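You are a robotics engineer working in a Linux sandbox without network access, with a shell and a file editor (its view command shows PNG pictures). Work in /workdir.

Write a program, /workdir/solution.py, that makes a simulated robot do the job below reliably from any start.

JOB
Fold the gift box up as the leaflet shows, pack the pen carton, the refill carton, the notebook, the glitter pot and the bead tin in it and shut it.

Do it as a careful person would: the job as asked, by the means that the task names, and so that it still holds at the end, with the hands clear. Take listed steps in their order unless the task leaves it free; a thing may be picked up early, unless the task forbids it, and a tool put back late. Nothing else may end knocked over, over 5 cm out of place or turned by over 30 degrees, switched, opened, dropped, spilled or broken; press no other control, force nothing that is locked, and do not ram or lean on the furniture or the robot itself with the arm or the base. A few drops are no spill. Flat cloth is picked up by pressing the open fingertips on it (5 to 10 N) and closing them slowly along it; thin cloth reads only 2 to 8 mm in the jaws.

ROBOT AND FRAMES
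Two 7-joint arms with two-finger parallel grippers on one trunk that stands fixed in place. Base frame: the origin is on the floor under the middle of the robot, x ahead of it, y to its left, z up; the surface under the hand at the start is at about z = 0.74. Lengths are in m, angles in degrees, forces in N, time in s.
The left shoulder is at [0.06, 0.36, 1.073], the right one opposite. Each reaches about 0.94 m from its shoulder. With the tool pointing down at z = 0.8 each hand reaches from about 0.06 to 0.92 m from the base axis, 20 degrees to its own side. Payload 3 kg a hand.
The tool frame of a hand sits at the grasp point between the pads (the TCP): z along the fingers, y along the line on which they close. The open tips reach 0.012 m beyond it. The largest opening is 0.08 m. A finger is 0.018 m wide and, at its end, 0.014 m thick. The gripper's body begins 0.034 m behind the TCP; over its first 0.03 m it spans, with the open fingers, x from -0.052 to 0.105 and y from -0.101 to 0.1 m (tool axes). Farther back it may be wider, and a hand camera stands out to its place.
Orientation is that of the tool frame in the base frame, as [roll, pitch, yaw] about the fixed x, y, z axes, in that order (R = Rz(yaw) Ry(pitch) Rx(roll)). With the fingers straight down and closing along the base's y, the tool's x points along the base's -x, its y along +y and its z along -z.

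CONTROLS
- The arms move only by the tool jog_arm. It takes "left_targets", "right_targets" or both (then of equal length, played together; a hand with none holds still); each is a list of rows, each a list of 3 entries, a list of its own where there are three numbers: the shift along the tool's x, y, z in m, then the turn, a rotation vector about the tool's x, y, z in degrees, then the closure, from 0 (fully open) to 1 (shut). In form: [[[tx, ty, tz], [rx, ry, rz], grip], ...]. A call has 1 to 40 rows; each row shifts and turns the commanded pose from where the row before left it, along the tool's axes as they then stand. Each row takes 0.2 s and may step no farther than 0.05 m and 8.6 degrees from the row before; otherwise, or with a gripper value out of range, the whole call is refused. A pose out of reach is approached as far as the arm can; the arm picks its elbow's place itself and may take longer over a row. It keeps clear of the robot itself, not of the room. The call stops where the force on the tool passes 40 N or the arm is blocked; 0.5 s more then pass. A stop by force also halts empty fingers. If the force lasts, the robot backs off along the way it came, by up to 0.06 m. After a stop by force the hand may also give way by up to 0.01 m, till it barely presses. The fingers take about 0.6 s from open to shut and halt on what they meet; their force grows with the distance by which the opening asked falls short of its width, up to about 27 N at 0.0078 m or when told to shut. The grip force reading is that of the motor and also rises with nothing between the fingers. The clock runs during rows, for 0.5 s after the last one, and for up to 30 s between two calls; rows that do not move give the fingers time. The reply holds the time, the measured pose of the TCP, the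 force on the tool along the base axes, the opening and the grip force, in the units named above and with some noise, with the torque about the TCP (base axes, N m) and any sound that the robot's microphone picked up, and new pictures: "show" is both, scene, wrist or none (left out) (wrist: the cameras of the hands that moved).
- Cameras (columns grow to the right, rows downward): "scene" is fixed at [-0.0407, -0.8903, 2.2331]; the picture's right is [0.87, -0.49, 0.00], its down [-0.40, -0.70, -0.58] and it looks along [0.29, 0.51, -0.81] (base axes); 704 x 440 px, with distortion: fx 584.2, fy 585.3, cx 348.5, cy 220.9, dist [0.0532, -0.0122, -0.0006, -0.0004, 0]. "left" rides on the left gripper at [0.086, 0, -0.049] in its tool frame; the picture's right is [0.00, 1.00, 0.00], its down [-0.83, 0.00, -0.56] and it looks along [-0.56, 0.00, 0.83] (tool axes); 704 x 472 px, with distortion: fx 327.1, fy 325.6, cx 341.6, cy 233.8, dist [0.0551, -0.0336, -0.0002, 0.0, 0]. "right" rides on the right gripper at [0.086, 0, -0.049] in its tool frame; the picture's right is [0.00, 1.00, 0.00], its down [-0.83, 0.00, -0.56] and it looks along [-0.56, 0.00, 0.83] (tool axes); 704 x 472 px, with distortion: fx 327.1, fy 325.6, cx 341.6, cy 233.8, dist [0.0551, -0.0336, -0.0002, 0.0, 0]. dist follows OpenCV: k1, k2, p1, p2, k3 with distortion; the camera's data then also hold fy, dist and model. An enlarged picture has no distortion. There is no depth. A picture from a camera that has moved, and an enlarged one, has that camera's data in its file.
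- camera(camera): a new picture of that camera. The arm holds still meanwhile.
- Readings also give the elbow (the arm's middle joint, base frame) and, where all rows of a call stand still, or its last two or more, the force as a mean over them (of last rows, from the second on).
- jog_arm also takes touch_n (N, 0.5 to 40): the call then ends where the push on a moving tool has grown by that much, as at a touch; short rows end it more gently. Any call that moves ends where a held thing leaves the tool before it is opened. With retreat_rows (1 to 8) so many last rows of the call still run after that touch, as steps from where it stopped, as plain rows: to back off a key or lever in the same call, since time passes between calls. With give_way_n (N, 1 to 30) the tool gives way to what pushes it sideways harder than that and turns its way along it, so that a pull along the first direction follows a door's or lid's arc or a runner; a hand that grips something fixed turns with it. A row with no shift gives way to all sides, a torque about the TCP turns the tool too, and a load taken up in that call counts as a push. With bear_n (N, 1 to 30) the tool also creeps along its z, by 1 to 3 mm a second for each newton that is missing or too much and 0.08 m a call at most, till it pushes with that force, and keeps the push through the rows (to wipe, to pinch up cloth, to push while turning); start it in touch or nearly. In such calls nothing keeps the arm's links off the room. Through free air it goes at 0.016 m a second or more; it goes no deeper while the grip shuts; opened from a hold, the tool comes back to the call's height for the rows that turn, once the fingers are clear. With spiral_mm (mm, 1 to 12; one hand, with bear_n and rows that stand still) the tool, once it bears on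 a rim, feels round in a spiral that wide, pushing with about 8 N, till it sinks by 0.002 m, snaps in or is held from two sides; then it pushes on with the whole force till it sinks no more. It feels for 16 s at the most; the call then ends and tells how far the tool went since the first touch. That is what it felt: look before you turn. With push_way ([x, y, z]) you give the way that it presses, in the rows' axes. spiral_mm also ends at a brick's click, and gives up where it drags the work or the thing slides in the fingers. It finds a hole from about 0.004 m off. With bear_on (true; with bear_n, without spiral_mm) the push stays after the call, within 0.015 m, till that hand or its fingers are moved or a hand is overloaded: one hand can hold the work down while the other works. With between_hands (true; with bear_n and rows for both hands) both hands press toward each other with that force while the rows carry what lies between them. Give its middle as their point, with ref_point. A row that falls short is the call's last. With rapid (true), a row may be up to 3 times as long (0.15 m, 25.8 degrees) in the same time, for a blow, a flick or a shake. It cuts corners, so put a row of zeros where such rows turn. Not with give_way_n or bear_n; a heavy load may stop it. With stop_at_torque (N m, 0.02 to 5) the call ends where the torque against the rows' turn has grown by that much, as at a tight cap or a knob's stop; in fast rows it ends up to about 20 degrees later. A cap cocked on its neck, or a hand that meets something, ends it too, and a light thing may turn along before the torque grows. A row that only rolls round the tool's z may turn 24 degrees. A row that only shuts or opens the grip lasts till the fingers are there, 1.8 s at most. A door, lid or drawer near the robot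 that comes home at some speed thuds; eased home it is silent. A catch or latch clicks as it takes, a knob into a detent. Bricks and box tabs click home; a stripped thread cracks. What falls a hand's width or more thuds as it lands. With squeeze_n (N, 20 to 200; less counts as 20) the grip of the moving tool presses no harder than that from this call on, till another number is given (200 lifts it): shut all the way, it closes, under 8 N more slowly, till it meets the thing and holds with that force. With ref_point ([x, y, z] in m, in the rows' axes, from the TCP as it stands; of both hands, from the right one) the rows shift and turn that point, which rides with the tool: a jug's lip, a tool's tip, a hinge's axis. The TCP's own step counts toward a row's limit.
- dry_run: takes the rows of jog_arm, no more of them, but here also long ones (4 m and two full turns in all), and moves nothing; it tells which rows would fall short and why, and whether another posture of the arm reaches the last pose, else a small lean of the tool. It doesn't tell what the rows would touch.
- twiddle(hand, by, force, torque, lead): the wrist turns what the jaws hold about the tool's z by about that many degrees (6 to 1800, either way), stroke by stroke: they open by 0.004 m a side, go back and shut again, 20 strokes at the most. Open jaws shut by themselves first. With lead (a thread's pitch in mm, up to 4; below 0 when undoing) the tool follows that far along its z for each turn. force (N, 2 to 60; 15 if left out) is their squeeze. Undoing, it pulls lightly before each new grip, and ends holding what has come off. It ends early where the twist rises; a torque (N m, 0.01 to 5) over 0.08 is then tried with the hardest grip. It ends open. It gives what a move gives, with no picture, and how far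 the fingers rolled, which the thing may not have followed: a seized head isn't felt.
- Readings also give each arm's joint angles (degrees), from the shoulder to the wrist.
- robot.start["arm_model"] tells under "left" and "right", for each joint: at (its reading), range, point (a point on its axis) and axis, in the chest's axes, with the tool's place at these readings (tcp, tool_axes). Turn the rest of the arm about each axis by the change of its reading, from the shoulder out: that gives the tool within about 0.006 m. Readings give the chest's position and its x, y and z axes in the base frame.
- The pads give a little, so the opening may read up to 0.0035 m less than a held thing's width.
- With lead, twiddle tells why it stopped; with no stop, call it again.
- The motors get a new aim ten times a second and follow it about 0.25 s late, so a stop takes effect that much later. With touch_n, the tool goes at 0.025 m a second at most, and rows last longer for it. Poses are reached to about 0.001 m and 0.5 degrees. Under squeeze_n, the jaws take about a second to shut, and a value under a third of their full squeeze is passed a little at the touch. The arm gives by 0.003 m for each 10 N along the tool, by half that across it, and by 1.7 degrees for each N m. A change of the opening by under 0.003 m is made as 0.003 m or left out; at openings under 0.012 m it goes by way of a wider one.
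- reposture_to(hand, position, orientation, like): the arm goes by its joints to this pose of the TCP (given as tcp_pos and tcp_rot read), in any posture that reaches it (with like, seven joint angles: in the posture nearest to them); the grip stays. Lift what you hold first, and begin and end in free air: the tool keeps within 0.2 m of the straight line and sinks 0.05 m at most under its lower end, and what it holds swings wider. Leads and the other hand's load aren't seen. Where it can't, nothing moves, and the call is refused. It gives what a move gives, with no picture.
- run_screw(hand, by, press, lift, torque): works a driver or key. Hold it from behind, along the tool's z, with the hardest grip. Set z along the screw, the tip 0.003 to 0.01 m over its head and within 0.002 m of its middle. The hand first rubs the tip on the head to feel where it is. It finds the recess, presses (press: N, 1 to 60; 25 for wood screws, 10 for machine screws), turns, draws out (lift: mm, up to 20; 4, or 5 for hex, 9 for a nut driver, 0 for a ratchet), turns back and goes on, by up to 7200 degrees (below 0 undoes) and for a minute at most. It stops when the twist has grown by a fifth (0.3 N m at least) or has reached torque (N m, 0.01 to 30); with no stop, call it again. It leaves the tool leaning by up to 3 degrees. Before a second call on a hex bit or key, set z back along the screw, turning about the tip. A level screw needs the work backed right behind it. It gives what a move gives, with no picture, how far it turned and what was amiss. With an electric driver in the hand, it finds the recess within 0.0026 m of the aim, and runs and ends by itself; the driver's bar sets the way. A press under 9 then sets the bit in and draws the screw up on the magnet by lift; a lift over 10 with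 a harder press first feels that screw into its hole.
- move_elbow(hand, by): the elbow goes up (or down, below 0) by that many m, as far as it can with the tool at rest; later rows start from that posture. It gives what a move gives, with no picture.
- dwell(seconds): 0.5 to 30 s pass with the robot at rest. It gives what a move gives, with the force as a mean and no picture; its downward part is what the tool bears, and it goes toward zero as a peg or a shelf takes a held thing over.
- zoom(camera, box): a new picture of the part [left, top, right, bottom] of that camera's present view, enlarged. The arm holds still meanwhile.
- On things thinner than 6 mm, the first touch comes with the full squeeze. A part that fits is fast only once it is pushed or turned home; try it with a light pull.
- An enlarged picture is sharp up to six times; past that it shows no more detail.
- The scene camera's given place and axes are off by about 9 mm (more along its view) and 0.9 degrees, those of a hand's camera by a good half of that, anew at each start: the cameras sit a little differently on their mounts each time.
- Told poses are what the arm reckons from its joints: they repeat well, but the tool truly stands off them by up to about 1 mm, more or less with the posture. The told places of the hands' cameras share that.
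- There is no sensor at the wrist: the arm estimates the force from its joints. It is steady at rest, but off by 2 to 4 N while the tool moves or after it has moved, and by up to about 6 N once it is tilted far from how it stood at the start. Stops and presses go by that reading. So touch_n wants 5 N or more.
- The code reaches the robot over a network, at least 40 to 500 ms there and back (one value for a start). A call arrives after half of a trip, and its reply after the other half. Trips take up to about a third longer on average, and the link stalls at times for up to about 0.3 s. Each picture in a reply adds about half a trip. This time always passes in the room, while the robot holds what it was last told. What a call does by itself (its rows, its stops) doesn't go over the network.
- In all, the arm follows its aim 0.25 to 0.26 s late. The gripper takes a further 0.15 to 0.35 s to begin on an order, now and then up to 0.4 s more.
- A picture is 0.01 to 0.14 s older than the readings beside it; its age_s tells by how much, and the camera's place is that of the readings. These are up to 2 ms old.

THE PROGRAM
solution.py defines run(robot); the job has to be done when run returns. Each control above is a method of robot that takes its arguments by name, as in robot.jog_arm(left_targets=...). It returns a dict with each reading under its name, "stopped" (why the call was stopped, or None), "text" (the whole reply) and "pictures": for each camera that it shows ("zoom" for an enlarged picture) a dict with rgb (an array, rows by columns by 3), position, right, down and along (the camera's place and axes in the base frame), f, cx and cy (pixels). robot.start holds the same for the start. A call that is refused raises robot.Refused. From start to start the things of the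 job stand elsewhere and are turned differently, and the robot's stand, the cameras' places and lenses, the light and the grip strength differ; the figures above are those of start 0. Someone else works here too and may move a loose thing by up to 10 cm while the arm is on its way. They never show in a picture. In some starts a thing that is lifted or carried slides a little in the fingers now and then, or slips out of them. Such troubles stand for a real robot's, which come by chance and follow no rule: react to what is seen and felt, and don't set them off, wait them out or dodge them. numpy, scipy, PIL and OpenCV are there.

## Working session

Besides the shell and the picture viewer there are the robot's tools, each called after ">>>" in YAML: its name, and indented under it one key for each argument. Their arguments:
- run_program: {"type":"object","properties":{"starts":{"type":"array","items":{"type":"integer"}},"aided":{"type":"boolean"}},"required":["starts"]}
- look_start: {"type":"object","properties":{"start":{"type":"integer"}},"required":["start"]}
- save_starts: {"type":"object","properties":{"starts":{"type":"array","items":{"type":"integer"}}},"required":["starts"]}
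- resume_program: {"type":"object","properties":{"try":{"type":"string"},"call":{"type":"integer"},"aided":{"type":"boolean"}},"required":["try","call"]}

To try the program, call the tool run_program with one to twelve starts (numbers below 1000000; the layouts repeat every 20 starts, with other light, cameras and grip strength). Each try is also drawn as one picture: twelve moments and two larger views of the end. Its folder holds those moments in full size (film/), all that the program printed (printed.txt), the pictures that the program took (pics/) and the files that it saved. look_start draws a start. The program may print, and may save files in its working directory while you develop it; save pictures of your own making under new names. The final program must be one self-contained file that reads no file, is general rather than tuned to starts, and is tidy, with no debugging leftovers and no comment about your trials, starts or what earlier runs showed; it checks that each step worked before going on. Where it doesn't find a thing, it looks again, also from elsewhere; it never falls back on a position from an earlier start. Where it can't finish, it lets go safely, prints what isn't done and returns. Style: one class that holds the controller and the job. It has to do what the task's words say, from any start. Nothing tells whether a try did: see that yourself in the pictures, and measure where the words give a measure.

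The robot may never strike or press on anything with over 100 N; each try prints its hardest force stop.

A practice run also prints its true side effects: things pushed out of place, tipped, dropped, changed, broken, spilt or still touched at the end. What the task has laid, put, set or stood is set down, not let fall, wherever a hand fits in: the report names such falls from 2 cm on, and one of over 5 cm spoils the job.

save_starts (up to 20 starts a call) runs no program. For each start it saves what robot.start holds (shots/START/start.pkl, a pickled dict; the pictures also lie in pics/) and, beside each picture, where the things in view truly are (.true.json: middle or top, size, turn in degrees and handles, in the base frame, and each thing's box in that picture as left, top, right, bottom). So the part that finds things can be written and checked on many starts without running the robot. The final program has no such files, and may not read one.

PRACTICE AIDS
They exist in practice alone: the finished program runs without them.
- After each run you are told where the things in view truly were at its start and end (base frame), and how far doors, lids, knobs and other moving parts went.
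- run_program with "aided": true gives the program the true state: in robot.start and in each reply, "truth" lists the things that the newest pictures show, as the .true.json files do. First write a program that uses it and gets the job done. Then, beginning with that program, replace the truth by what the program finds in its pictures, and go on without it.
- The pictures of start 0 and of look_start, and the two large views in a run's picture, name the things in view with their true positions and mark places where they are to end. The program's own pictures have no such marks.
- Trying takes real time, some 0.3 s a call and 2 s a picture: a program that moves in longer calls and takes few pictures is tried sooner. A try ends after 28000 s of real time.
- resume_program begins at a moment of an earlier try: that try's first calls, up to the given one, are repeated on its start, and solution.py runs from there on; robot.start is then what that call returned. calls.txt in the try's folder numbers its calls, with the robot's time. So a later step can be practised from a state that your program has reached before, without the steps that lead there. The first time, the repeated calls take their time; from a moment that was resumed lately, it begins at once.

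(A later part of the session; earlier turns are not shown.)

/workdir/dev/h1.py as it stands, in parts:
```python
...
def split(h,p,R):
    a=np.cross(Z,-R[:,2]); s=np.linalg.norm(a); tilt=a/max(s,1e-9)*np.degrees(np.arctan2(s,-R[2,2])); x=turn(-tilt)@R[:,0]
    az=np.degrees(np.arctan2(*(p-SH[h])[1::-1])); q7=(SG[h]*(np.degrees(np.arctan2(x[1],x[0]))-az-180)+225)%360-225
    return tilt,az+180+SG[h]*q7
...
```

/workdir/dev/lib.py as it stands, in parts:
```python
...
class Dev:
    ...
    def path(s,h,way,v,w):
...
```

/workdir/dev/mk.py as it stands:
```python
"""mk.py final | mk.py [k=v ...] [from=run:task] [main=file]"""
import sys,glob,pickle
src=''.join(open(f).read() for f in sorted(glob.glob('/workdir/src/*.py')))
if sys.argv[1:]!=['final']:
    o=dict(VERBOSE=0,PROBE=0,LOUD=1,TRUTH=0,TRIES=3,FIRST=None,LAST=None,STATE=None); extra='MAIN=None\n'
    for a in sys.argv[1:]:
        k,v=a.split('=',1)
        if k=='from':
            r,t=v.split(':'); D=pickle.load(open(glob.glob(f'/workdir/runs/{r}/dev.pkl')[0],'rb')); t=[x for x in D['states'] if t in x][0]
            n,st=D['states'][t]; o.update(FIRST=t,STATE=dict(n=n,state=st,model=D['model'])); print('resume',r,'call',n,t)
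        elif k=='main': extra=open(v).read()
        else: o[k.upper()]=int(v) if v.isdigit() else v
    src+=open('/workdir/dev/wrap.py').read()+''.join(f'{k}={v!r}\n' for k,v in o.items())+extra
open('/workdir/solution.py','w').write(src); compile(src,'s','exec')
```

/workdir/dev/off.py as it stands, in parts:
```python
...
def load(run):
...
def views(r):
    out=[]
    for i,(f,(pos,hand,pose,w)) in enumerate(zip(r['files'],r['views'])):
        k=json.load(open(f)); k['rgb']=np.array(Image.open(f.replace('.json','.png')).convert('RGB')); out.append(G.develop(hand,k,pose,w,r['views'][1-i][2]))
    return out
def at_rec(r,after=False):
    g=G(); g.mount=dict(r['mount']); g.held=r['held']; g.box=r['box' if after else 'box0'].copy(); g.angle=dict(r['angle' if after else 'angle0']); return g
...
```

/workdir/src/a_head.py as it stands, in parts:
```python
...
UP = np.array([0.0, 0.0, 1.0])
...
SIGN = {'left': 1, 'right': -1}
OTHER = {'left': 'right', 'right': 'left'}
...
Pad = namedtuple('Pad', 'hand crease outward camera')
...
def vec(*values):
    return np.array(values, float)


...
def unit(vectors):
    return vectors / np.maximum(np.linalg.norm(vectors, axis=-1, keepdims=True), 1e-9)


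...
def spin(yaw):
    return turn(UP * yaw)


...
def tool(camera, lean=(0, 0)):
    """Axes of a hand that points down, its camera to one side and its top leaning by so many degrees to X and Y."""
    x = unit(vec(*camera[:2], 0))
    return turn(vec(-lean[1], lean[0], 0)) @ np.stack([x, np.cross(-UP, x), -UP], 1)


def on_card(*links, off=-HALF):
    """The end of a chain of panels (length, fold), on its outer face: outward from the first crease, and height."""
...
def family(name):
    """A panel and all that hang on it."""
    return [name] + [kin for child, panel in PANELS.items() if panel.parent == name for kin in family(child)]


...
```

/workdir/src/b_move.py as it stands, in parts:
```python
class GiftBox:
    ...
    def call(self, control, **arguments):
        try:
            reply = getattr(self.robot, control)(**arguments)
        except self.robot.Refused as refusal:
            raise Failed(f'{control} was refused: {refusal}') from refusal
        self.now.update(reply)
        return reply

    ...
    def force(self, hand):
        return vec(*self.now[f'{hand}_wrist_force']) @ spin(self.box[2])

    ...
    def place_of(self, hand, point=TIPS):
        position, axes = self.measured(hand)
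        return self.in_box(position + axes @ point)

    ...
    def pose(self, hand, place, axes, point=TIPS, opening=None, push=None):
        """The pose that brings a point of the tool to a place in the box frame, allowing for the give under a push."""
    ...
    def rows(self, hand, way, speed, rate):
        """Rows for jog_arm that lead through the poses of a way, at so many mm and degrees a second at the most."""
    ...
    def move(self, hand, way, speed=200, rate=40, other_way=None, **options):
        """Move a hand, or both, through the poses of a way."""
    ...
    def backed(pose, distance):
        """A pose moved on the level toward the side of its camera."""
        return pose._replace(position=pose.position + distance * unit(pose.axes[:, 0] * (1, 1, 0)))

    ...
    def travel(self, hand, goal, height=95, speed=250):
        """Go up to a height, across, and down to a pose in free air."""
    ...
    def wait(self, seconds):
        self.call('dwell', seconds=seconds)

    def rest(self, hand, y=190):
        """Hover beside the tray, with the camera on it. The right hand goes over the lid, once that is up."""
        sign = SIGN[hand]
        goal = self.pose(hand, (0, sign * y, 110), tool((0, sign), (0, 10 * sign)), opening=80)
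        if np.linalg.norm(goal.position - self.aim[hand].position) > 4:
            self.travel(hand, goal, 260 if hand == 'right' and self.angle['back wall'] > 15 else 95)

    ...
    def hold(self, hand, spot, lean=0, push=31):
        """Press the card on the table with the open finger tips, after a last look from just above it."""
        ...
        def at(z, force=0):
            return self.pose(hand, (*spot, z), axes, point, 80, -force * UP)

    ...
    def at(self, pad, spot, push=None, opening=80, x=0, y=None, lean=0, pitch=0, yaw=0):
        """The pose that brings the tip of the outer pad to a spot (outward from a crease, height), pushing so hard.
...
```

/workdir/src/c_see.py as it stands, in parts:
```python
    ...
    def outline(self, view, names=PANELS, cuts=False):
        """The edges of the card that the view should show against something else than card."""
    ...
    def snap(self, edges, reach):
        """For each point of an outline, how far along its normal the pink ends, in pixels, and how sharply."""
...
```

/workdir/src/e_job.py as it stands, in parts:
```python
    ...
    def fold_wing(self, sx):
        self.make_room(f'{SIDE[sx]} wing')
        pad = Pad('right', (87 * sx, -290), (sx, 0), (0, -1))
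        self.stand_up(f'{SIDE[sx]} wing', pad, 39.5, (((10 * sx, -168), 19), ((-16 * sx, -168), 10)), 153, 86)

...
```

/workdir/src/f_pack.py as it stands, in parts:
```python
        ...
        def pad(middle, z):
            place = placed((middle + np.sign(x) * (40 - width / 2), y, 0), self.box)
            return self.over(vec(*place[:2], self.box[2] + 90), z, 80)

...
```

View /workdir/tmp/m.png

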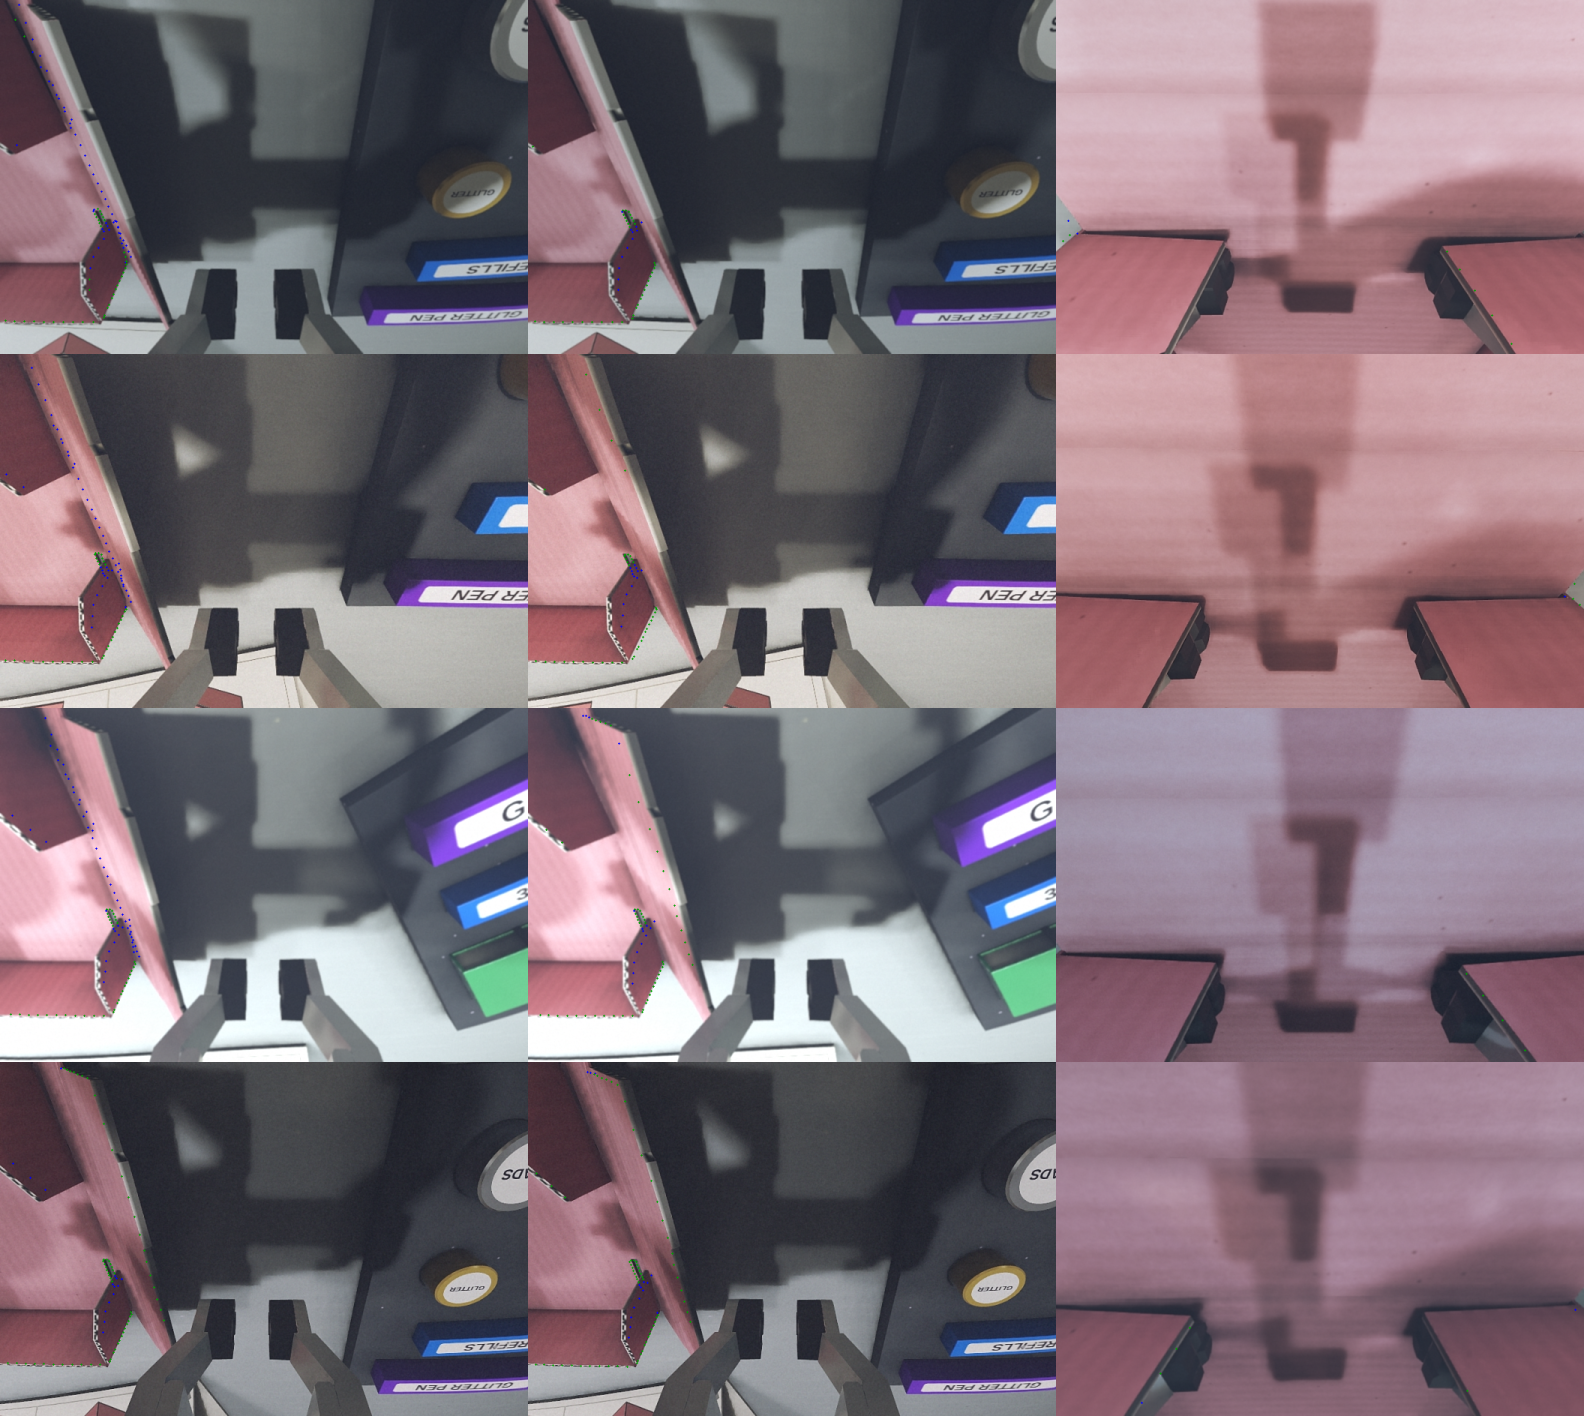

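```bash
cd /workdir; cat > tmp/a2.py <<'E'
exec(open('dev/off.py').read())
from multiprocessing import Pool
def job(run):
    out=[]
    try: D=load(run)
    except Exception as e: return []
    for r in D['log']:
        if r['ranges'] and 'front wall' in r['ranges'] and not r['held'] and 'front wall' in r['tang'] and len(r['views'])==2:
            vs=views(r); g=at_rec(r); t=time.time()
            res=[]
            for var in VARS:
                angles=[89.5] if var==VARS[-1] else np.arange(0,63,2.)
                sc=[]
                for a in angles:
                    g.angle.update({'front wall':a,'wall top':var[0],'inner wall':var[1]})
                    sc.append(sum((g.snap(g.outline(v,family('front wall'),True),1)[1]-0.35).sum() for v in vs))
                sc=np.convolve(np.pad(sc,1,'edge'),[1,2,1],'valid')/4
                res.append((round(sc.max()),int(angles[sc.argmax()]),*map(int,var)))
            ta=r['tang']
            out.append('%s %d truth %s boxerr %s lat %d | %s %.1fs'%(run,r['n'],[round(ta.get(k,-99)) for k in family('front wall')],(r['box0']-r['tbox']).round(1),res[-1][0],sorted(res[:-1])[::-1][:2],time.time()-t))
    return out
VARS=[(1.4,1.4),(12,3),(22,10),(30,20),(48,5),(53,20),(53,40),(50,62),(86,93)]
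runs=sorted(os.path.basename(d) for d in glob.glob('runs/09[01]_*')+glob.glob('runs/08[6-9]_*'))
with Pool(4) as p:
    for o in p.map(job,runs):
        for l in o: print(l)
E
nproc; time python3 tmp/a2.py
```

```text
2
087_start54 210 truth [89, 83, 96] boxerr [0.3 1.4 0.6] lat 70 | [(35, 62, 50, 62), (15, 62, 53, 20)] 2.2s
091_start61 232 truth [48, 47, 5] boxerr [-0.3 -0.3 -0.3] lat 5 | [(19, 48, 30, 20), (18, 48, 48, 5)] 1.8s
091_start61 250 truth [32, 54, 6] boxerr [-1.   8.3  0.4] lat -5 | [(28, 48, 30, 20), (28, 46, 48, 5)] 2.0s
091_start61 284 truth [12, 19, 3] boxerr [-0.3 -0.3 -0.5] lat -10 | [(25, 16, 12, 3), (14, 22, 1, 1)] 2.3s
091_start61 291 truth [12, 19, 3] boxerr [-0.4 -0.5 -0.5] lat -10 | [(25, 16, 12, 3), (13, 22, 1, 1)] 2.3s
091_start61 325 truth [12, 17, 3] boxerr [-0.8 -0.  -0.5] lat -7 | [(32, 14, 12, 3), (25, 20, 1, 1)] 2.2s
091_start62 227 truth [89, 86, 93] boxerr [ 1.5 -1.4 -0. ] lat 56 | [(49, 60, 50, 62), (17, 62, 48, 5)] 2.0s
091_start63 216 truth [90, 81, 98] boxerr [ 0.5 -0.9 -0.4] lat 57 | [(54, 58, 50, 62), (16, 62, 30, 20)] 2.2s
091_start65 226 truth [89, 88, 92] boxerr [ 0.3 -0.1 -0.5] lat 25 | [(23, 62, 50, 62), (19, 62, 53, 40)] 2.2s
091_start66 228 truth [89, 87, 92] boxerr [-0.2 -0.8 -0.2] lat 22 | [(21, 62, 50, 62), (18, 60, 53, 40)] 2.1s
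091_start67 229 truth [89, 88, 92] boxerr [ 0.3 -0.8 -0.5] lat 76 | [(53, 62, 50, 62), (14, 62, 53, 40)] 2.3s
091_start69 221 truth [48, 48, 4] boxerr [-0.8 -1.3  0.5] lat 4 | [(21, 48, 48, 5), (20, 48, 53, 20)] 2.1s
091_start69 248 truth [22, 62, 5] boxerr [-0.3 -1.8  0.3] lat -23 | [(37, 20, 53, 20), (34, 20, 50, 62)] 2.3s
091_start69 255 truth [22, 62, 5] boxerr [-0.5 -1.8  0.3] lat -22 | [(41, 20, 53, 20), (37, 20, 50, 62)] 2.3s
091_start69 289 truth [12, 26, 2] boxerr [-0.9 -1.5  0.3] lat -14 | [(32, 0, 30, 20), (29, 0, 50, 62)] 2.0s
091_start70 228 truth [89, 88, 91] boxerr [ 1.  -0.5  0.2] lat 25 | [(24, 56, 50, 62), (18, 62, 53, 40)] 1.9s
091_start71 221 truth [47, 1, 1] boxerr [1.3 4.7 0.1] lat -5 | [(18, 48, 1, 1), (9, 42, 12, 3)] 2.0s
091_start71 241 truth [50, 22, 60] boxerr [ 0.6 -0.8 -0.1] lat 7 | [(16, 50, 53, 20), (12, 50, 48, 5)] 2.3s
091_start71 268 truth [49, 22, 60] boxerr [ 0.5 -0.8 -0.1] lat 5 | [(18, 48, 53, 20), (14, 48, 48, 5)] 2.4s
091_start71 275 truth [49, 22, 60] boxerr [ 0.7 -0.6 -0.1] lat 6 | [(18, 48, 53, 20), (14, 48, 48, 5)] 2.0s
091_start71 302 truth [41, 22, 60] boxerr [-0.3 -0.5 -0.2] lat 17 | [(19, 38, 53, 20), (14, 48, 48, 5)] 1.0s
091_start73 281 truth [47, 1, 1] boxerr [0.9 8.7 0.4] lat -10 | [(0, 34, 1, 1), (-3, 58, 53, 40)] 0.9s
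091_start73 306 truth [50, 12, 2] boxerr [ 1.2 -0.3  0.1] lat -4 | [(14, 48, 12, 3), (12, 54, 1, 1)] 1.0s
091_start73 324 truth [53, 28, 24] boxerr [ 0.7 -0.5  0. ] lat -1 | [(13, 48, 30, 20), (12, 50, 48, 5)] 0.9s
091_start73 347 truth [90, 80, 99] boxerr [ 0.4 -0.8  0.2] lat 21 | [(19, 62, 53, 20), (19, 62, 50, 62)] 0.9s
091_start76 229 truth [89, 88, 91] boxerr [-0.9 -2.5  0.2] lat 55 | [(44, 58, 50, 62), (19, 62, 22, 10)] 2.3s
091_start76 236 truth [89, 88, 91] boxerr [-0.8 -2.3  0.2] lat 54 | [(44, 58, 50, 62), (18, 62, 53, 20)] 2.3s
091_start76 250 truth [89, 91, 88] boxerr [-0.2 -2.   0.1] lat 55 | [(35, 62, 50, 62), (18, 62, 53, 40)] 2.3s
091_start76 264 truth [89, 91, 88] boxerr [-0.6 -2.   0. ] lat 56 | [(45, 58, 50, 62), (18, 62, 53, 20)] 1.9s
real	0m20.410s
user	0m34.156s
sys	0m0.333s
```

```bash
cd /workdir; cat > tmp/main.py <<'E'
def MAIN(d):
    d.box = vec(485, -127, -5)
    def holdpose(hand, spot, lean, yaw=0, z=83):
        return d.pose(hand, (*spot, z), spin(yaw) @ tool((0, SIGN[hand]), (0, lean * SIGN[hand])), (9 * (lean > 0), 0, 12), 80)
    def heel(hand, sx, cx, y, length, z=80.5, dy=0):
        pad = Pad(hand, (cx * sx, y + dy), (sx, 0), (0, SIGN[hand]))
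        return d.at(pad, (length + 3, z), lean=2.1, x=-8.5, yaw=-5)
    d.travel('right', heel('right', 1, 87, -290, 39.5, dy=-50), 150)
    first = True
    for spot, lean, yaw in (((10, -168), 19, 0), ((10, -168), 19, 10), ((10, -168), 19, -10), ((10, -168), 22, 0), ((0, -168), 19, 0), ((20, -168), 19, 0)):
        d.travel('left', holdpose('left', spot, lean, yaw), 100)
        d.move('right', [heel('right', 1, 87, -290, 39.5, dy=-12)], 60)
        y0 = d.place_of('right')[1]
        try: d.move('right', [heel('right', 1, 87, -290, 39.5, dy=36)], 12, touch_n=6); msg = 'free'
        except Failed as f: msg = [l[:150] for l in d.now['text'].split('\n') if 'stopped' in l or 'reach' in l]
        print(spot, lean, yaw, 'room %.1f' % (d.place_of('right')[1] - y0 - 12), msg)
        if first: d.call('zoom', camera='scene', box=[250, 100, 560, 330]); first = False
        d.move('right', [heel('right', 1, 87, -290, 39.5, dy=-50)], 60)
    def dry(poses):
        aim = dict(d.aim); rows = {h: d.rows(h, w, 1e9, 1e9) for h, w in poses.items()}; d.aim = aim
        t = d.robot.dry_run(**{h + '_targets': r for h, r in rows.items()})['text']
        m = re.findall(r'row (\d+): ([^;]*); short by ([\d.]+)', t)
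        if not m: return '  ok'
        return '%4d' % (40 - round(1000 * float(m[-1][2]))) if 'other arm' in m[-1][1] else '  ??'
    def margin(hand, pose, hold):
        o = OTHER[hand]; u = unit((hold.position - pose.position) * (1, 1, 0))
        return dry({hand: [pose._replace(position=pose.position - 80 * u + 60 * UP), pose._replace(position=pose.position - 60 * u), pose._replace(position=pose.position + 40 * u)], o: [hold._replace(position=hold.position + 60 * UP), hold, hold]})
    d.box = vec(500, -130, 0); d.rest('left'); d.rest('right')
    boxes = [(360, -163, 6), (360, -163, 25), (360, -50, 20), (450, -200, 20), (520, -38, 21), (577, -201, -2), (600, -200, 25), (600, -40, 30), (560, -120, -30), (380, -120, -30)]
    def sweep(sx, y, back):
        hand = 'right' if sx > 0 else 'left'
        return d.backed(d.at(Pad(hand, (91.5 * sx, y * SIGN[hand]), (sx, 0), (0, SIGN[hand])), on_card((37.5, 148)), x=8.5, pitch=16), back)
    tests = {
        'npry 66/68/19': lambda: margin('left', heel('left', -1, 91.5, 66, 44, 0.5), holdpose('right', (-22, -68), 19, z=3)),
        'npry 70/68/22': lambda: margin('left', heel('left', -1, 91.5, 70, 44, 0.5), holdpose('right', (-22, -68), 22, z=3)),
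        'npry 72/70/24': lambda: margin('left', heel('left', -1, 91.5, 72, 44, 0.5), holdpose('right', (-22, -70), 24, z=3)),
        'nswp 16/80/0 ': lambda: margin('left', sweep(-1, 66, 8), holdpose('right', (16, -80), 0, z=3)),
        'nswp 33/80/10': lambda: margin('left', sweep(-1, 70, 8), holdpose('right', (33, -80), 10, z=3)),
        'nswp 16/86/0 ': lambda: margin('left', sweep(-1, 72, 8), holdpose('right', (16, -86), 0, z=3)),
        'fpry 66/68/19': lambda: margin('right', heel('right', 1, 91.5, -66, 44, 0.5), holdpose('left', (22, 68), 19, z=3)),
        'fswp 16/80/0 ': lambda: margin('right', sweep(1, 66, 8), holdpose('left', (-16, 80), 0, z=3)),
    }
    for name, test in tests.items():
        out = []
        for b in boxes: d.box = vec(*b); out.append(test())
        print(name, *out)
E
python3 dev/mk.py truth=0 probe=0 main=tmp/main.py
```

```text
(no output)
```

>>> run_program:
  starts: [66]
  aided: true

```text
start 66: the program ran to its end; ended at 87 s after 108 calls; force stops 0; side effects: none; picture: runs/092_start66/film.png
truly, at the start (base frame, m): gift box middle [0.492, -0.172, 0.741], turned -164.0 degrees; pen carton middle [0.641, 0.163, 0.768], turned -160.0 degrees; gift box inside top [0.493, -0.174, 0.743], turned -164.0 degrees; refill carton middle [0.628, 0.22, 0.766], turned -157.0 degrees; notebook middle [0.628, 0.32, 0.766], turned -154.0 degrees; glitter pot middle [0.552, 0.262, 0.767], turned -158.0 degrees; bead tin middle [0.523, 0.331, 0.767], turned -158.0 degrees; gift box left side middle [0.603, -0.14, 0.741], turned to 0.0 degrees (shut 90.0, open 0.0); order board middle [0.601, 0.26, 0.749], turned -158.0 degrees; gift box left front ear middle [0.57, -0.023, 0.741], turned to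 -0.0 degrees (shut 90.0, open 0.0); gift box left back ear middle [0.636, -0.256, 0.741], turned to 0.0 degrees (shut 90.0, open 0.0); gift box front wall middle [0.459, -0.056, 0.741], turned to -0.0 degrees (shut 90.0, open 0.0); gift box back wall middle [0.525, -0.288, 0.741], turned to -0.0 degrees (shut 90.0, open 0.0); gift box leaflet middle [0.902, -0.042, 0.873], turned -92.0 degrees; gift box wall top middle [0.451, -0.03, 0.741], turned to -0.0 degrees (shut 90.0, open 0.0); gift box inner wall middle [0.444, -0.004, 0.741], turned to 0.0 degrees (shut 90.0, open 0.0)
truly, at the end (base frame, m): gift box middle [0.492, -0.172, 0.741], turned -164.0 degrees; pen carton middle [0.641, 0.163, 0.768], turned -160.0 degrees; gift box inside top [0.493, -0.174, 0.743], turned -164.0 degrees; refill carton middle [0.628, 0.22, 0.766], turned -157.0 degrees; notebook middle [0.628, 0.32, 0.766], turned -154.0 degrees; glitter pot middle [0.552, 0.262, 0.767], turned -158.0 degrees; bead tin middle [0.523, 0.331, 0.767], turned -158.0 degrees; gift box back wall middle [0.525, -0.288, 0.741], turned to -0.0 degrees (shut 90.0, open 0.0); gift box right back ear middle [0.414, -0.32, 0.741], turned to 0.0 degrees (shut 90.0, open 0.0); gift box inner wall middle [0.444, -0.004, 0.741], turned to 0.0 degrees (shut 90.0, open 0.0); gift box lid middle [0.557, -0.399, 0.741], turned to 0.0 degrees (shut 90.0, open 0.0); gift box wall top middle [0.451, -0.03, 0.741], turned to -0.0 degrees (shut 90.0, open 0.0); gift box left front ear middle [0.57, -0.023, 0.741], turned to -0.0 degrees (shut 90.0, open 0.0); gift box right lid wing middle [0.456, -0.432, 0.741], turned to 0.0 degrees (shut 90.0, open 0.0); gift box front wall middle [0.459, -0.056, 0.741], turned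 to -0.0 degrees (shut 90.0, open 0.0); gift box left back ear middle [0.636, -0.256, 0.741], turned to 0.0 degrees (shut 90.0, open 0.0)
truly, parts that move: gift box left side turns from 90 (shut) to 0 (open) degrees: 0 at the start, 0 to 0 on the way, 0 at the end; gift box left front ear turns from 90 (shut) to 0 (open) degrees: -0 at the start, -0 to -0 on the way, -0 at the end; gift box left back ear turns from 90 (shut) to 0 (open) degrees: 0 at the start, 0 to 0 on the way, 0 at the end; gift box front wall turns from 90 (shut) to 0 (open) degrees: -0 at the start, -0 to -0 on the way, -0 at the end; gift box back wall turns from 90 (shut) to 0 (open) degrees: -0 at the start, -0 to -0 on the way, -0 at the end; gift box wall top turns from 90 (shut) to 0 (open) degrees: -0 at the start, -0 to -0 on the way, -0 at the end; gift box inner wall turns from 90 (shut) to 0 (open) degrees: 0 at the start, 0 to 0 on the way, 0 at the end; gift box lid flap turns from 90 (shut) to 0 (open) degrees: 0 at the start, 0 to 0 on the way, 0 at the end
(10, -168) 19 0 room 35.9 free
(10, -168) 19 10 room 35.8 free
(10, -168) 19 -10 room 35.6 free
(10, -168) 22 0 room 36.6 free
(0, -168) 19 0 room 36.2 free
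(20, -168) 19 0 room 37.1 free
npry 66/68/19   ??   ??   ??    7   ok   ok    9   24   ok   ok
npry 70/68/22   ok   ??   ??   22   ok   ok   25   ok   ok   ok
npry 72/70/24   ok   ??   ??   34   ok   ok   35   ok   ok   ok
nswp 16/80/0    ok   ok   ok   ok   ok   ok   ok   ok   ok   ok
nswp 33/80/10   ok   ok   ok   ok   ok   ok   ok   ok   ok   ok
nswp 16/86/0    ok   ok   ok   ok   ok   ok   ok   ok   ok   ok
fpry 66/68/19   ok   ok   ok   ok   ok   ok   ok   ok   ok   ok
fswp 16/80/0    ok   ok   ok   ok   ok   ok   ok   ok   ok   ok
end 88 MB 28 73 rt 128
```

```bash
cd /workdir; grep -rhoE "passed its limit at [0-9]+ N[^;]*;" runs/*/log.txt runs/*/printed.txt 2>/dev/null | sed -E 's/at [0-9]+ N/at N/' | sort | uniq -c | sort -rn | head -20; grep -l "hand on the other arm" runs/*/log.txt runs/*/printed.txt; cat runs/091_start66/printed.txt | cut -c1-250 | head; ls runs/092_start66/pics | grep -v json
```

```text
    131 passed its limit at N (the readings are from after the stop);
     20 passed its limit at N (the readings are from after the stop) (hand on the other arm);
runs/087_start54/log.txt
runs/091_start62/log.txt
runs/091_start66/log.txt
runs/004_start10/printed.txt
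runs/087_start54/printed.txt
runs/091_start62/printed.txt
runs/091_start66/printed.txt
To fold the far wing has failed: stopped in row 4 (left hand): the force on the tool passed its limit at 40 N (the readings are from after the stop) (hand on the other arm); the commanded pose is now the measured one.
To fold the far wing has failed: stopped in row 3 (left hand): the force on the tool passed its limit at 40 N (the readings are from after the stop) (hand on the other arm); the commanded pose is now the measured one.
To fold the far wing has failed: stopped in row 4 (left hand): the force on the tool passed its limit at 40 N (the readings are from after the stop) (hand on the other arm); the commanded pose is now the measured one.
To fold the far wing has failed: stopped in row 2 (left hand): the force on the tool passed its limit at 40 N (the readings are from after the stop) (hand on the other arm); the commanded pose is now the measured one.
Not done: fold the far wing, fold the near wing, fold the flap, raise the lid, pack the pen carton, pack the refill carton, pack the notebook, pack the glitter pot, pack the bead tin, check the order, shut the lid.
end 269 MB 323 432 rt 978
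000_left.png
000_right.png
000_scene.png
007_zoom.png
```

```bash
cd /workdir; grep -B3 -A1 "hand on the other arm" runs/087_start54/log.txt | cut -c1-200 | head -20; grep -h "hand on the other arm" runs/004_start10/printed.txt | cut -c1-300 | head -3; python3 - <<'E'
import pickle,numpy as np,json,glob
from scipy.spatial.transform import Rotation as R
np.set_printoptions(precision=1,suppress=True,linewidth=200)
for s in (62,63,65,66,67,70,73):
    D=pickle.load(open(f'runs/091_start{s}/dev.pkl','rb'))
    n0=D['states']['fold the far wing'][0]
    rs=[r for r in D['log'] if r['n']>n0][:2]
    r=rs[1]; b=r['box']; S=R.from_euler('z',b[2],degrees=True).as_matrix()
    out=[]
    for pos,hand,(p,A),w in r['views']:
        out+= [hand,(p-[b[0],b[1],0])@S, np.degrees(np.arcsin(-(S.T@A)[:2,2]))]
    print(s,b,r['n'],*out)
E
```

```text
FAILED shut the lid 494 stopped in row 3 (right hand): the force on the tool passed its limit at 52 N (the readings are from after the stop); the commanded pose is now the measured one
  back off 494
  look 499 d7.9 [0.1 1.7 0.5] 491 0.89 {'lid': (81, 94), 'flap': (86, 85), 'nwing': (90, 89), 'fwing': (91, 90)} {'bw': 99}
  ! 502 ['stopped in row 9 (right hand): the force on the tool passed its limit at 57 N (the readings are from after the stop) (hand on the other arm); the commanded pose is now th']
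FAILED shut the lid 502 stopped in row 9 (right hand): the force on the tool passed its limit at 57 N (the readings are from after the stop) (hand on the other arm); the commanded pose is now the meas
  back off 502
  call 7 stopped: stopped in row 14 (left hand): the force on the tool passed its limit at 40 N (the readings are from after the stop) (hand on the other arm); the commanded pose is now the measured one
  call 10 stopped: stopped in row 7 (left hand): the force on the tool passed its limit at 43 N (the readings are from after the stop) (hand on the other arm); the commanded pose is now the measured one
62 [507.7 -69.6  -5. ] 241 left [   9.5 -172.6   17.5] [-0.  19.4] right [  89.4 -295.1   23.4] [2.1 0.2]
63 [ 526.6 -110.8   -2.5] 227 left [-94.4  19.5 100.8] [-0.   0.1] right [  -1.  -332.   121.3] [ -0.1 -10. ]
65 [ 526.  -111.2  -13.6] 240 left [   9.9 -172.5   16.7] [ 0.  19.1] right [  91.1 -294.3   21.7] [2.  0.4]
66 [ 485.2 -127.    -5.2] 242 left [   9.6 -171.4   17.1] [ 0.  19.2] right [  89.  -293.    22.9] [1.9 0.2]
67 [ 514.  -118.    -8.4] 243 left [  10.5 -171.    17.1] [ 0.  19.1] right [  90.7 -292.3   22.8] [1.8 0.2]
70 [579.1 -68.2  -2.7] 239 left [-94.2  20.2 100.5] [-0.1 -0.2] right [   0.5 -330.4  122.6] [ -0. -10.]
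73 [588.6 -94.6  -6.7] 361 left [  12.  -170.5   17. ] [-0.  18.4] right [  89.9 -293.5   19.7] [2.2 0.3]
```

View /workdir/runs/092_start66/pics/007_zoom.png

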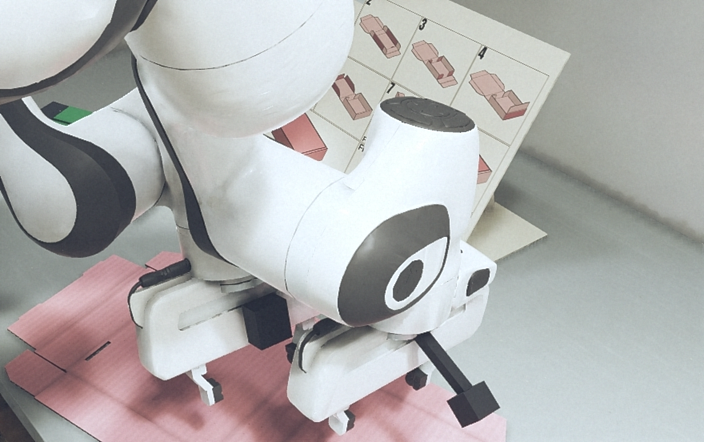

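```bash
cd /workdir; cat > tmp/main.py <<'E'
def MAIN(d):
    mv = d.move; k = [0]
    def logged(hand, way, *a, **kw):
        try: mv(hand, way, *a, **kw)
        finally:
            print(d.n, hand[0], 'L', d.force('left'), 'R', d.force('right'), 'tipsL', d.place_of('left'), 'tipsR', d.place_of('right'), [l[:200] for l in d.now['text'].split('\n') if 'stopped' in l])
            if hand == 'right':
                k[0] += 1
                if k[0] == 2:
                    print(np.round(d.now['left_joint angles']), np.round(d.now['right_joint angles'])); d.call('zoom', camera='scene', box=[250, 100, 560, 330])
                    for _ in range(3): d.wait(1); print('  wait', d.force('left'))
    d.move = logged
    print('L0', d.force('left'))
    try: d.fold_wing(1)
    except Failed as f: print(d.now['text'][:1500])
E
python3 dev/mk.py truth=0 probe=0 "from=091_start66:far wing" main=tmp/main.py
```

```text
resume 091_start66 call 228 fold the far wing
```

>>> resume_program:
  try: "091_start66"
  call: 228
  aided: true

```text
start 66: the program ran to its end; ended at 412 s after 47 calls; force stops 0; side effects: gift box lid is still touched; picture: runs/093_start66/film.png
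truly, at the start (base frame, m): gift box middle [0.492, -0.172, 0.741], turned -164.0 degrees; pen carton middle [0.641, 0.163, 0.768], turned -160.0 degrees; gift box inside top [0.493, -0.174, 0.743], turned -164.0 degrees; refill carton middle [0.628, 0.22, 0.766], turned -157.0 degrees; notebook middle [0.628, 0.32, 0.766], turned -154.0 degrees; glitter pot middle [0.552, 0.262, 0.767], turned -158.0 degrees; bead tin middle [0.523, 0.331, 0.767], turned -158.0 degrees; gift box left side middle [0.603, -0.14, 0.741], turned to 0.0 degrees (shut 90.0, open 0.0); order board middle [0.601, 0.26, 0.749], turned -158.0 degrees; gift box left front ear middle [0.57, -0.023, 0.741], turned to -0.0 degrees (shut 90.0, open 0.0); gift box left back ear middle [0.636, -0.256, 0.741], turned to 0.0 degrees (shut 90.0, open 0.0); gift box front wall middle [0.459, -0.056, 0.741], turned to -0.0 degrees (shut 90.0, open 0.0); gift box back wall middle [0.525, -0.288, 0.741], turned to -0.0 degrees (shut 90.0, open 0.0); gift box leaflet middle [0.902, -0.042, 0.873], turned -92.0 degrees; gift box wall top middle [0.451, -0.03, 0.741], turned to -0.0 degrees (shut 90.0, open 0.0); gift box inner wall middle [0.444, -0.004, 0.741], turned to 0.0 degrees (shut 90.0, open 0.0)
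truly, at the end (base frame, m): gift box middle [0.486, -0.125, 0.742], turned 173.0 degrees; pen carton middle [0.641, 0.163, 0.768], turned -160.0 degrees; gift box inside top [0.485, -0.127, 0.743], turned 173.0 degrees; refill carton middle [0.628, 0.22, 0.766], turned -157.0 degrees; notebook middle [0.628, 0.32, 0.766], turned -154.0 degrees; glitter pot middle [0.552, 0.262, 0.767], turned -158.0 degrees; bead tin middle [0.523, 0.331, 0.767], turned -158.0 degrees; gift box back wall middle [0.472, -0.245, 0.741], turned to -0.1 degrees (shut 90.0, open 0.0); gift box lid middle [0.458, -0.36, 0.741], turned to 0.2 degrees (shut 90.0, open 0.0); gift box right back ear middle [0.41, -0.212, 0.766], turned to 86.0 degrees (shut 90.0, open 0.0); gift box lid flap middle [0.445, -0.47, 0.742], turned to 0.1 degrees (shut 90.0, open 0.0); gift box left lid wing middle [0.544, -0.373, 0.76], turned to 89.8 degrees (shut 90.0, open 0.0); gift box left back ear middle [0.539, -0.227, 0.766], turned to 85.3 degrees (shut 90.0, open 0.0); gift box right lid wing middle [0.353, -0.351, 0.742], turned to 0.4 degrees (shut 90.0, open 0.0); gift box right side middle [0.394, -0.114, 0.766], turned to 89.4 degrees (shut 90.0, open 0.0); gift box left side middle [0.577, -0.136, 0.766], turned to 89.3 degrees (shut 90.0, open 0.0)
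truly, parts that move: gift box left side turns from 90 (shut) to 0 (open) degrees: 0 at the start, 0 to 145.5 on the way, 89.3 at the end; gift box left front ear turns from 90 (shut) to 0 (open) degrees: -0 at the start, -26 to 152.8 on the way, 89.6 at the end; gift box left back ear turns from 90 (shut) to 0 (open) degrees: 0 at the start, -25.9 to 154.4 on the way, 85.3 at the end; gift box front wall turns from 90 (shut) to 0 (open) degrees: -0 at the start, -0 to 89.8 on the way, 89.4 at the end; gift box back wall turns from 90 (shut) to 0 (open) degrees: -0 at the start, -0.2 to 0.5 on the way, -0.1 at the end; gift box wall top turns from 90 (shut) to 0 (open) degrees: -0 at the start, -0 to 87.5 on the way, 86.6 at the end; gift box inner wall turns from 90 (shut) to 0 (open) degrees: 0 at the start, 0 to 108.8 on the way, 92.5 at the end; gift box right side turns from 90 (shut) to 0 (open) degrees: 0 at the start, 0 to 146.6 on the way, 89.4 at the end
 5.8] tipsR [  88.9 -293.1    9.9] []
[ 33.  68.  31.  73. -26.  32. -32.] [   2.   28.   -8.  135.   11.   19. -106.]
  wait [ 2.7 -1.2 30.6]
  wait [ 2.6 -1.4 30.5]
  wait [ 2.6 -1.4 30.7]
243 r L [ 3.5 -2.8 32. ] R [-0.7  0.   2.2] tipsL [   9.8 -175.2    5.8] tipsR [  88.6 -294.1    2.3] []
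244 r L [ 2.7 -4.5 33.9] R [ 6.7 -1.7  2.1] tipsL [   9.8 -175.2    5.8] tipsR [  86.5 -294.3    2.7] []
245 r L [-0.1  3.1 31.5] R [ 6.3 -0.   2.6] tipsL [   8.8 -174.8    5.8] tipsR [  83.5 -292.4    5.9] []
246 r L [ 0.1  1.7 30.9] R [8.8 0.6 1.3] tipsL [   8.7 -174.9    5.8] tipsR [  84.1 -285.8    5.5] []
247 r L [-0.2  2.3 31.4] R [0.2 0.1 0.2] tipsL [   8.6 -174.9    5.8] tipsR [  75.4 -286.6   24.1] []
248 r L [ 0.2  2.3 31.2] R [0.  1.  1.5] tipsL [   8.6 -174.9    5.8] tipsR [  88.9 -307.1   44.3] []
251 r L [ 0.8  1.7 31.4] R [0.4 0.4 0.1] tipsL [   9.8 -175.2    5.8] tipsR [  88.9 -293.    11.4] []
254 r L [ 1.2  1.3 31. ] R [-0.7  0.5  1.5] tipsL [   9.4 -175.2    5.8] tipsR [  89.2 -293.3    9.9] []
255 r L [ 1.   1.1 30.5] R [-0.  -1.6  5.7] tipsL [   9.4 -175.2    5.8] tipsR [  88.7 -293.1    2.2] []
256 r L [ 1.   1.4 30.8] R [ 8.5 -1.1  0.8] tipsL [   9.4 -175.2    5.8] tipsR [  86.3 -293.2    2.7] []
257 r L [-0.1  3.6 31.9] R [8.1 0.4 0.7] tipsL [   8.9 -175.5    5.8] tipsR [  83.9 -293.1    5.8] []
258 r L [-0.4  1.9 31.2] R [ 9.  -0.3  0.6] tipsL [   8.7 -175.7    5.8] tipsR [  83.9 -286.5    5.5] []
259 r L [ 0.3  1.6 31.4] R [ 9.2  0.3 -2.1] tipsL [   8.4 -175.9    5.8] tipsR [  78.3 -287.1   24.5] []
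260 r L [ 0.6  1.6 31.1] R [-0.4  0.7  0.1] tipsL [   8.4 -175.9    5.8] tipsR [  89.1 -306.4   44.5] []
263 l L [ 0.6  1.  -2. ] R [0.6 0.3 0.7] tipsL [  10.2 -174.9   15.9] tipsR [  92.1 -305.5   44.2] []
264 l L [-1.5  0.4  0.1] R [0.3 1.2 0. ] tipsL [ -15.4 -175.7   27.1] tipsR [  92.1 -305.5   44.1] []
267 l L [ 1.5  0.5 -0.3] R [0.5 1.3 0.1] tipsL [ -15.6 -175.9   13.7] tipsR [  92.7 -307.    44.2] []
268 l L [ 0.7 -2.  23.9] R [ 1.   0.9 -0.2] tipsL [ -15.3 -175.9    4.5] tipsR [  92.5 -306.8   44.4] []
269 l L [ 2.3 -1.8 31.9] R [0.9 1.2 0. ] tipsL [ -15.3 -175.9    4.4] tipsR [  92.4 -306.8   44.5] []
270 r L [ 2.9 -2.3 31.9] R [-0.2  0.5  0.8] tipsL [ -15.3 -175.9    4.4] tipsR [  88.9 -288.9    7.4] []
271 r L [-0.2 -1.4 31.8] R [ 1.6 -0.2  5.7] tipsL [ -16.  -175.9    4.4] tipsR [  19.7 -289.5   18.4] []
273 r L [-0.1 -1.  31.9] R [-0.2  1.3 -0.2] tipsL [ -16.  -175.9    4.4] tipsR [  56.8 -324.5   67.1] []
end 104 MB 275 412 rt 168
```

```bash
cd /workdir; head -12 runs/093_start66/printed.txt | cut -c1-200; ls runs/093_start66/pics | grep zoom; cp $(ls runs/093_start66/pics/*zoom.png | head -1) tmp/m.png
```

```text
L0 [ 0.2 -0.1  0.2]
229 l L [ 0.4 -0.4  0.3] R [0.8 0.5 0.5] tipsL [  10.6 -176.2   28.2] tipsR [  -3.  -345.8  110.9] []
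232 l L [ 0.  -0.1  2.1] R [0.9 0.6 0.6] tipsL [  10.1 -175.2   15.4] tipsR [  -3.1 -345.7  110.9] []
233 l L [ 0.9  2.2 25.2] R [0.7 0.5 0.1] tipsL [  10.2 -175.1    5.9] tipsR [  -3.3 -345.5  111.2] []
234 l L [ 3.3  0.5 30.8] R [0.7 0.7 0.5] tipsL [  10.2 -175.     5.8] tipsR [  -3.3 -345.5  111.2] []
235 r L [ 2.3 -0.9 31.2] R [ 0.9 -0.4  0.5] tipsL [  10.2 -175.     5.8] tipsR [  89.6 -292.6   11.8] []
238 r L [ 2.8 -1.4 30.7] R [0.9 0.8 0.1] tipsL [   9.8 -175.2    5.8] tipsR [  88.9 -293.1    9.9] []
[ 33.  68.  31.  73. -26.  32. -32.] [   2.   28.   -8.  135.   11.   19. -106.]
  wait [ 2.7 -1.2 30.6]
  wait [ 2.6 -1.4 30.5]
  wait [ 2.6 -1.4 30.7]
243 r L [ 3.5 -2.8 32. ] R [-0.7  0.   2.2] tipsL [   9.8 -175.2    5.8] tipsR [  88.6 -294.1    2.3] []
275_zoom.json
275_zoom.png
```

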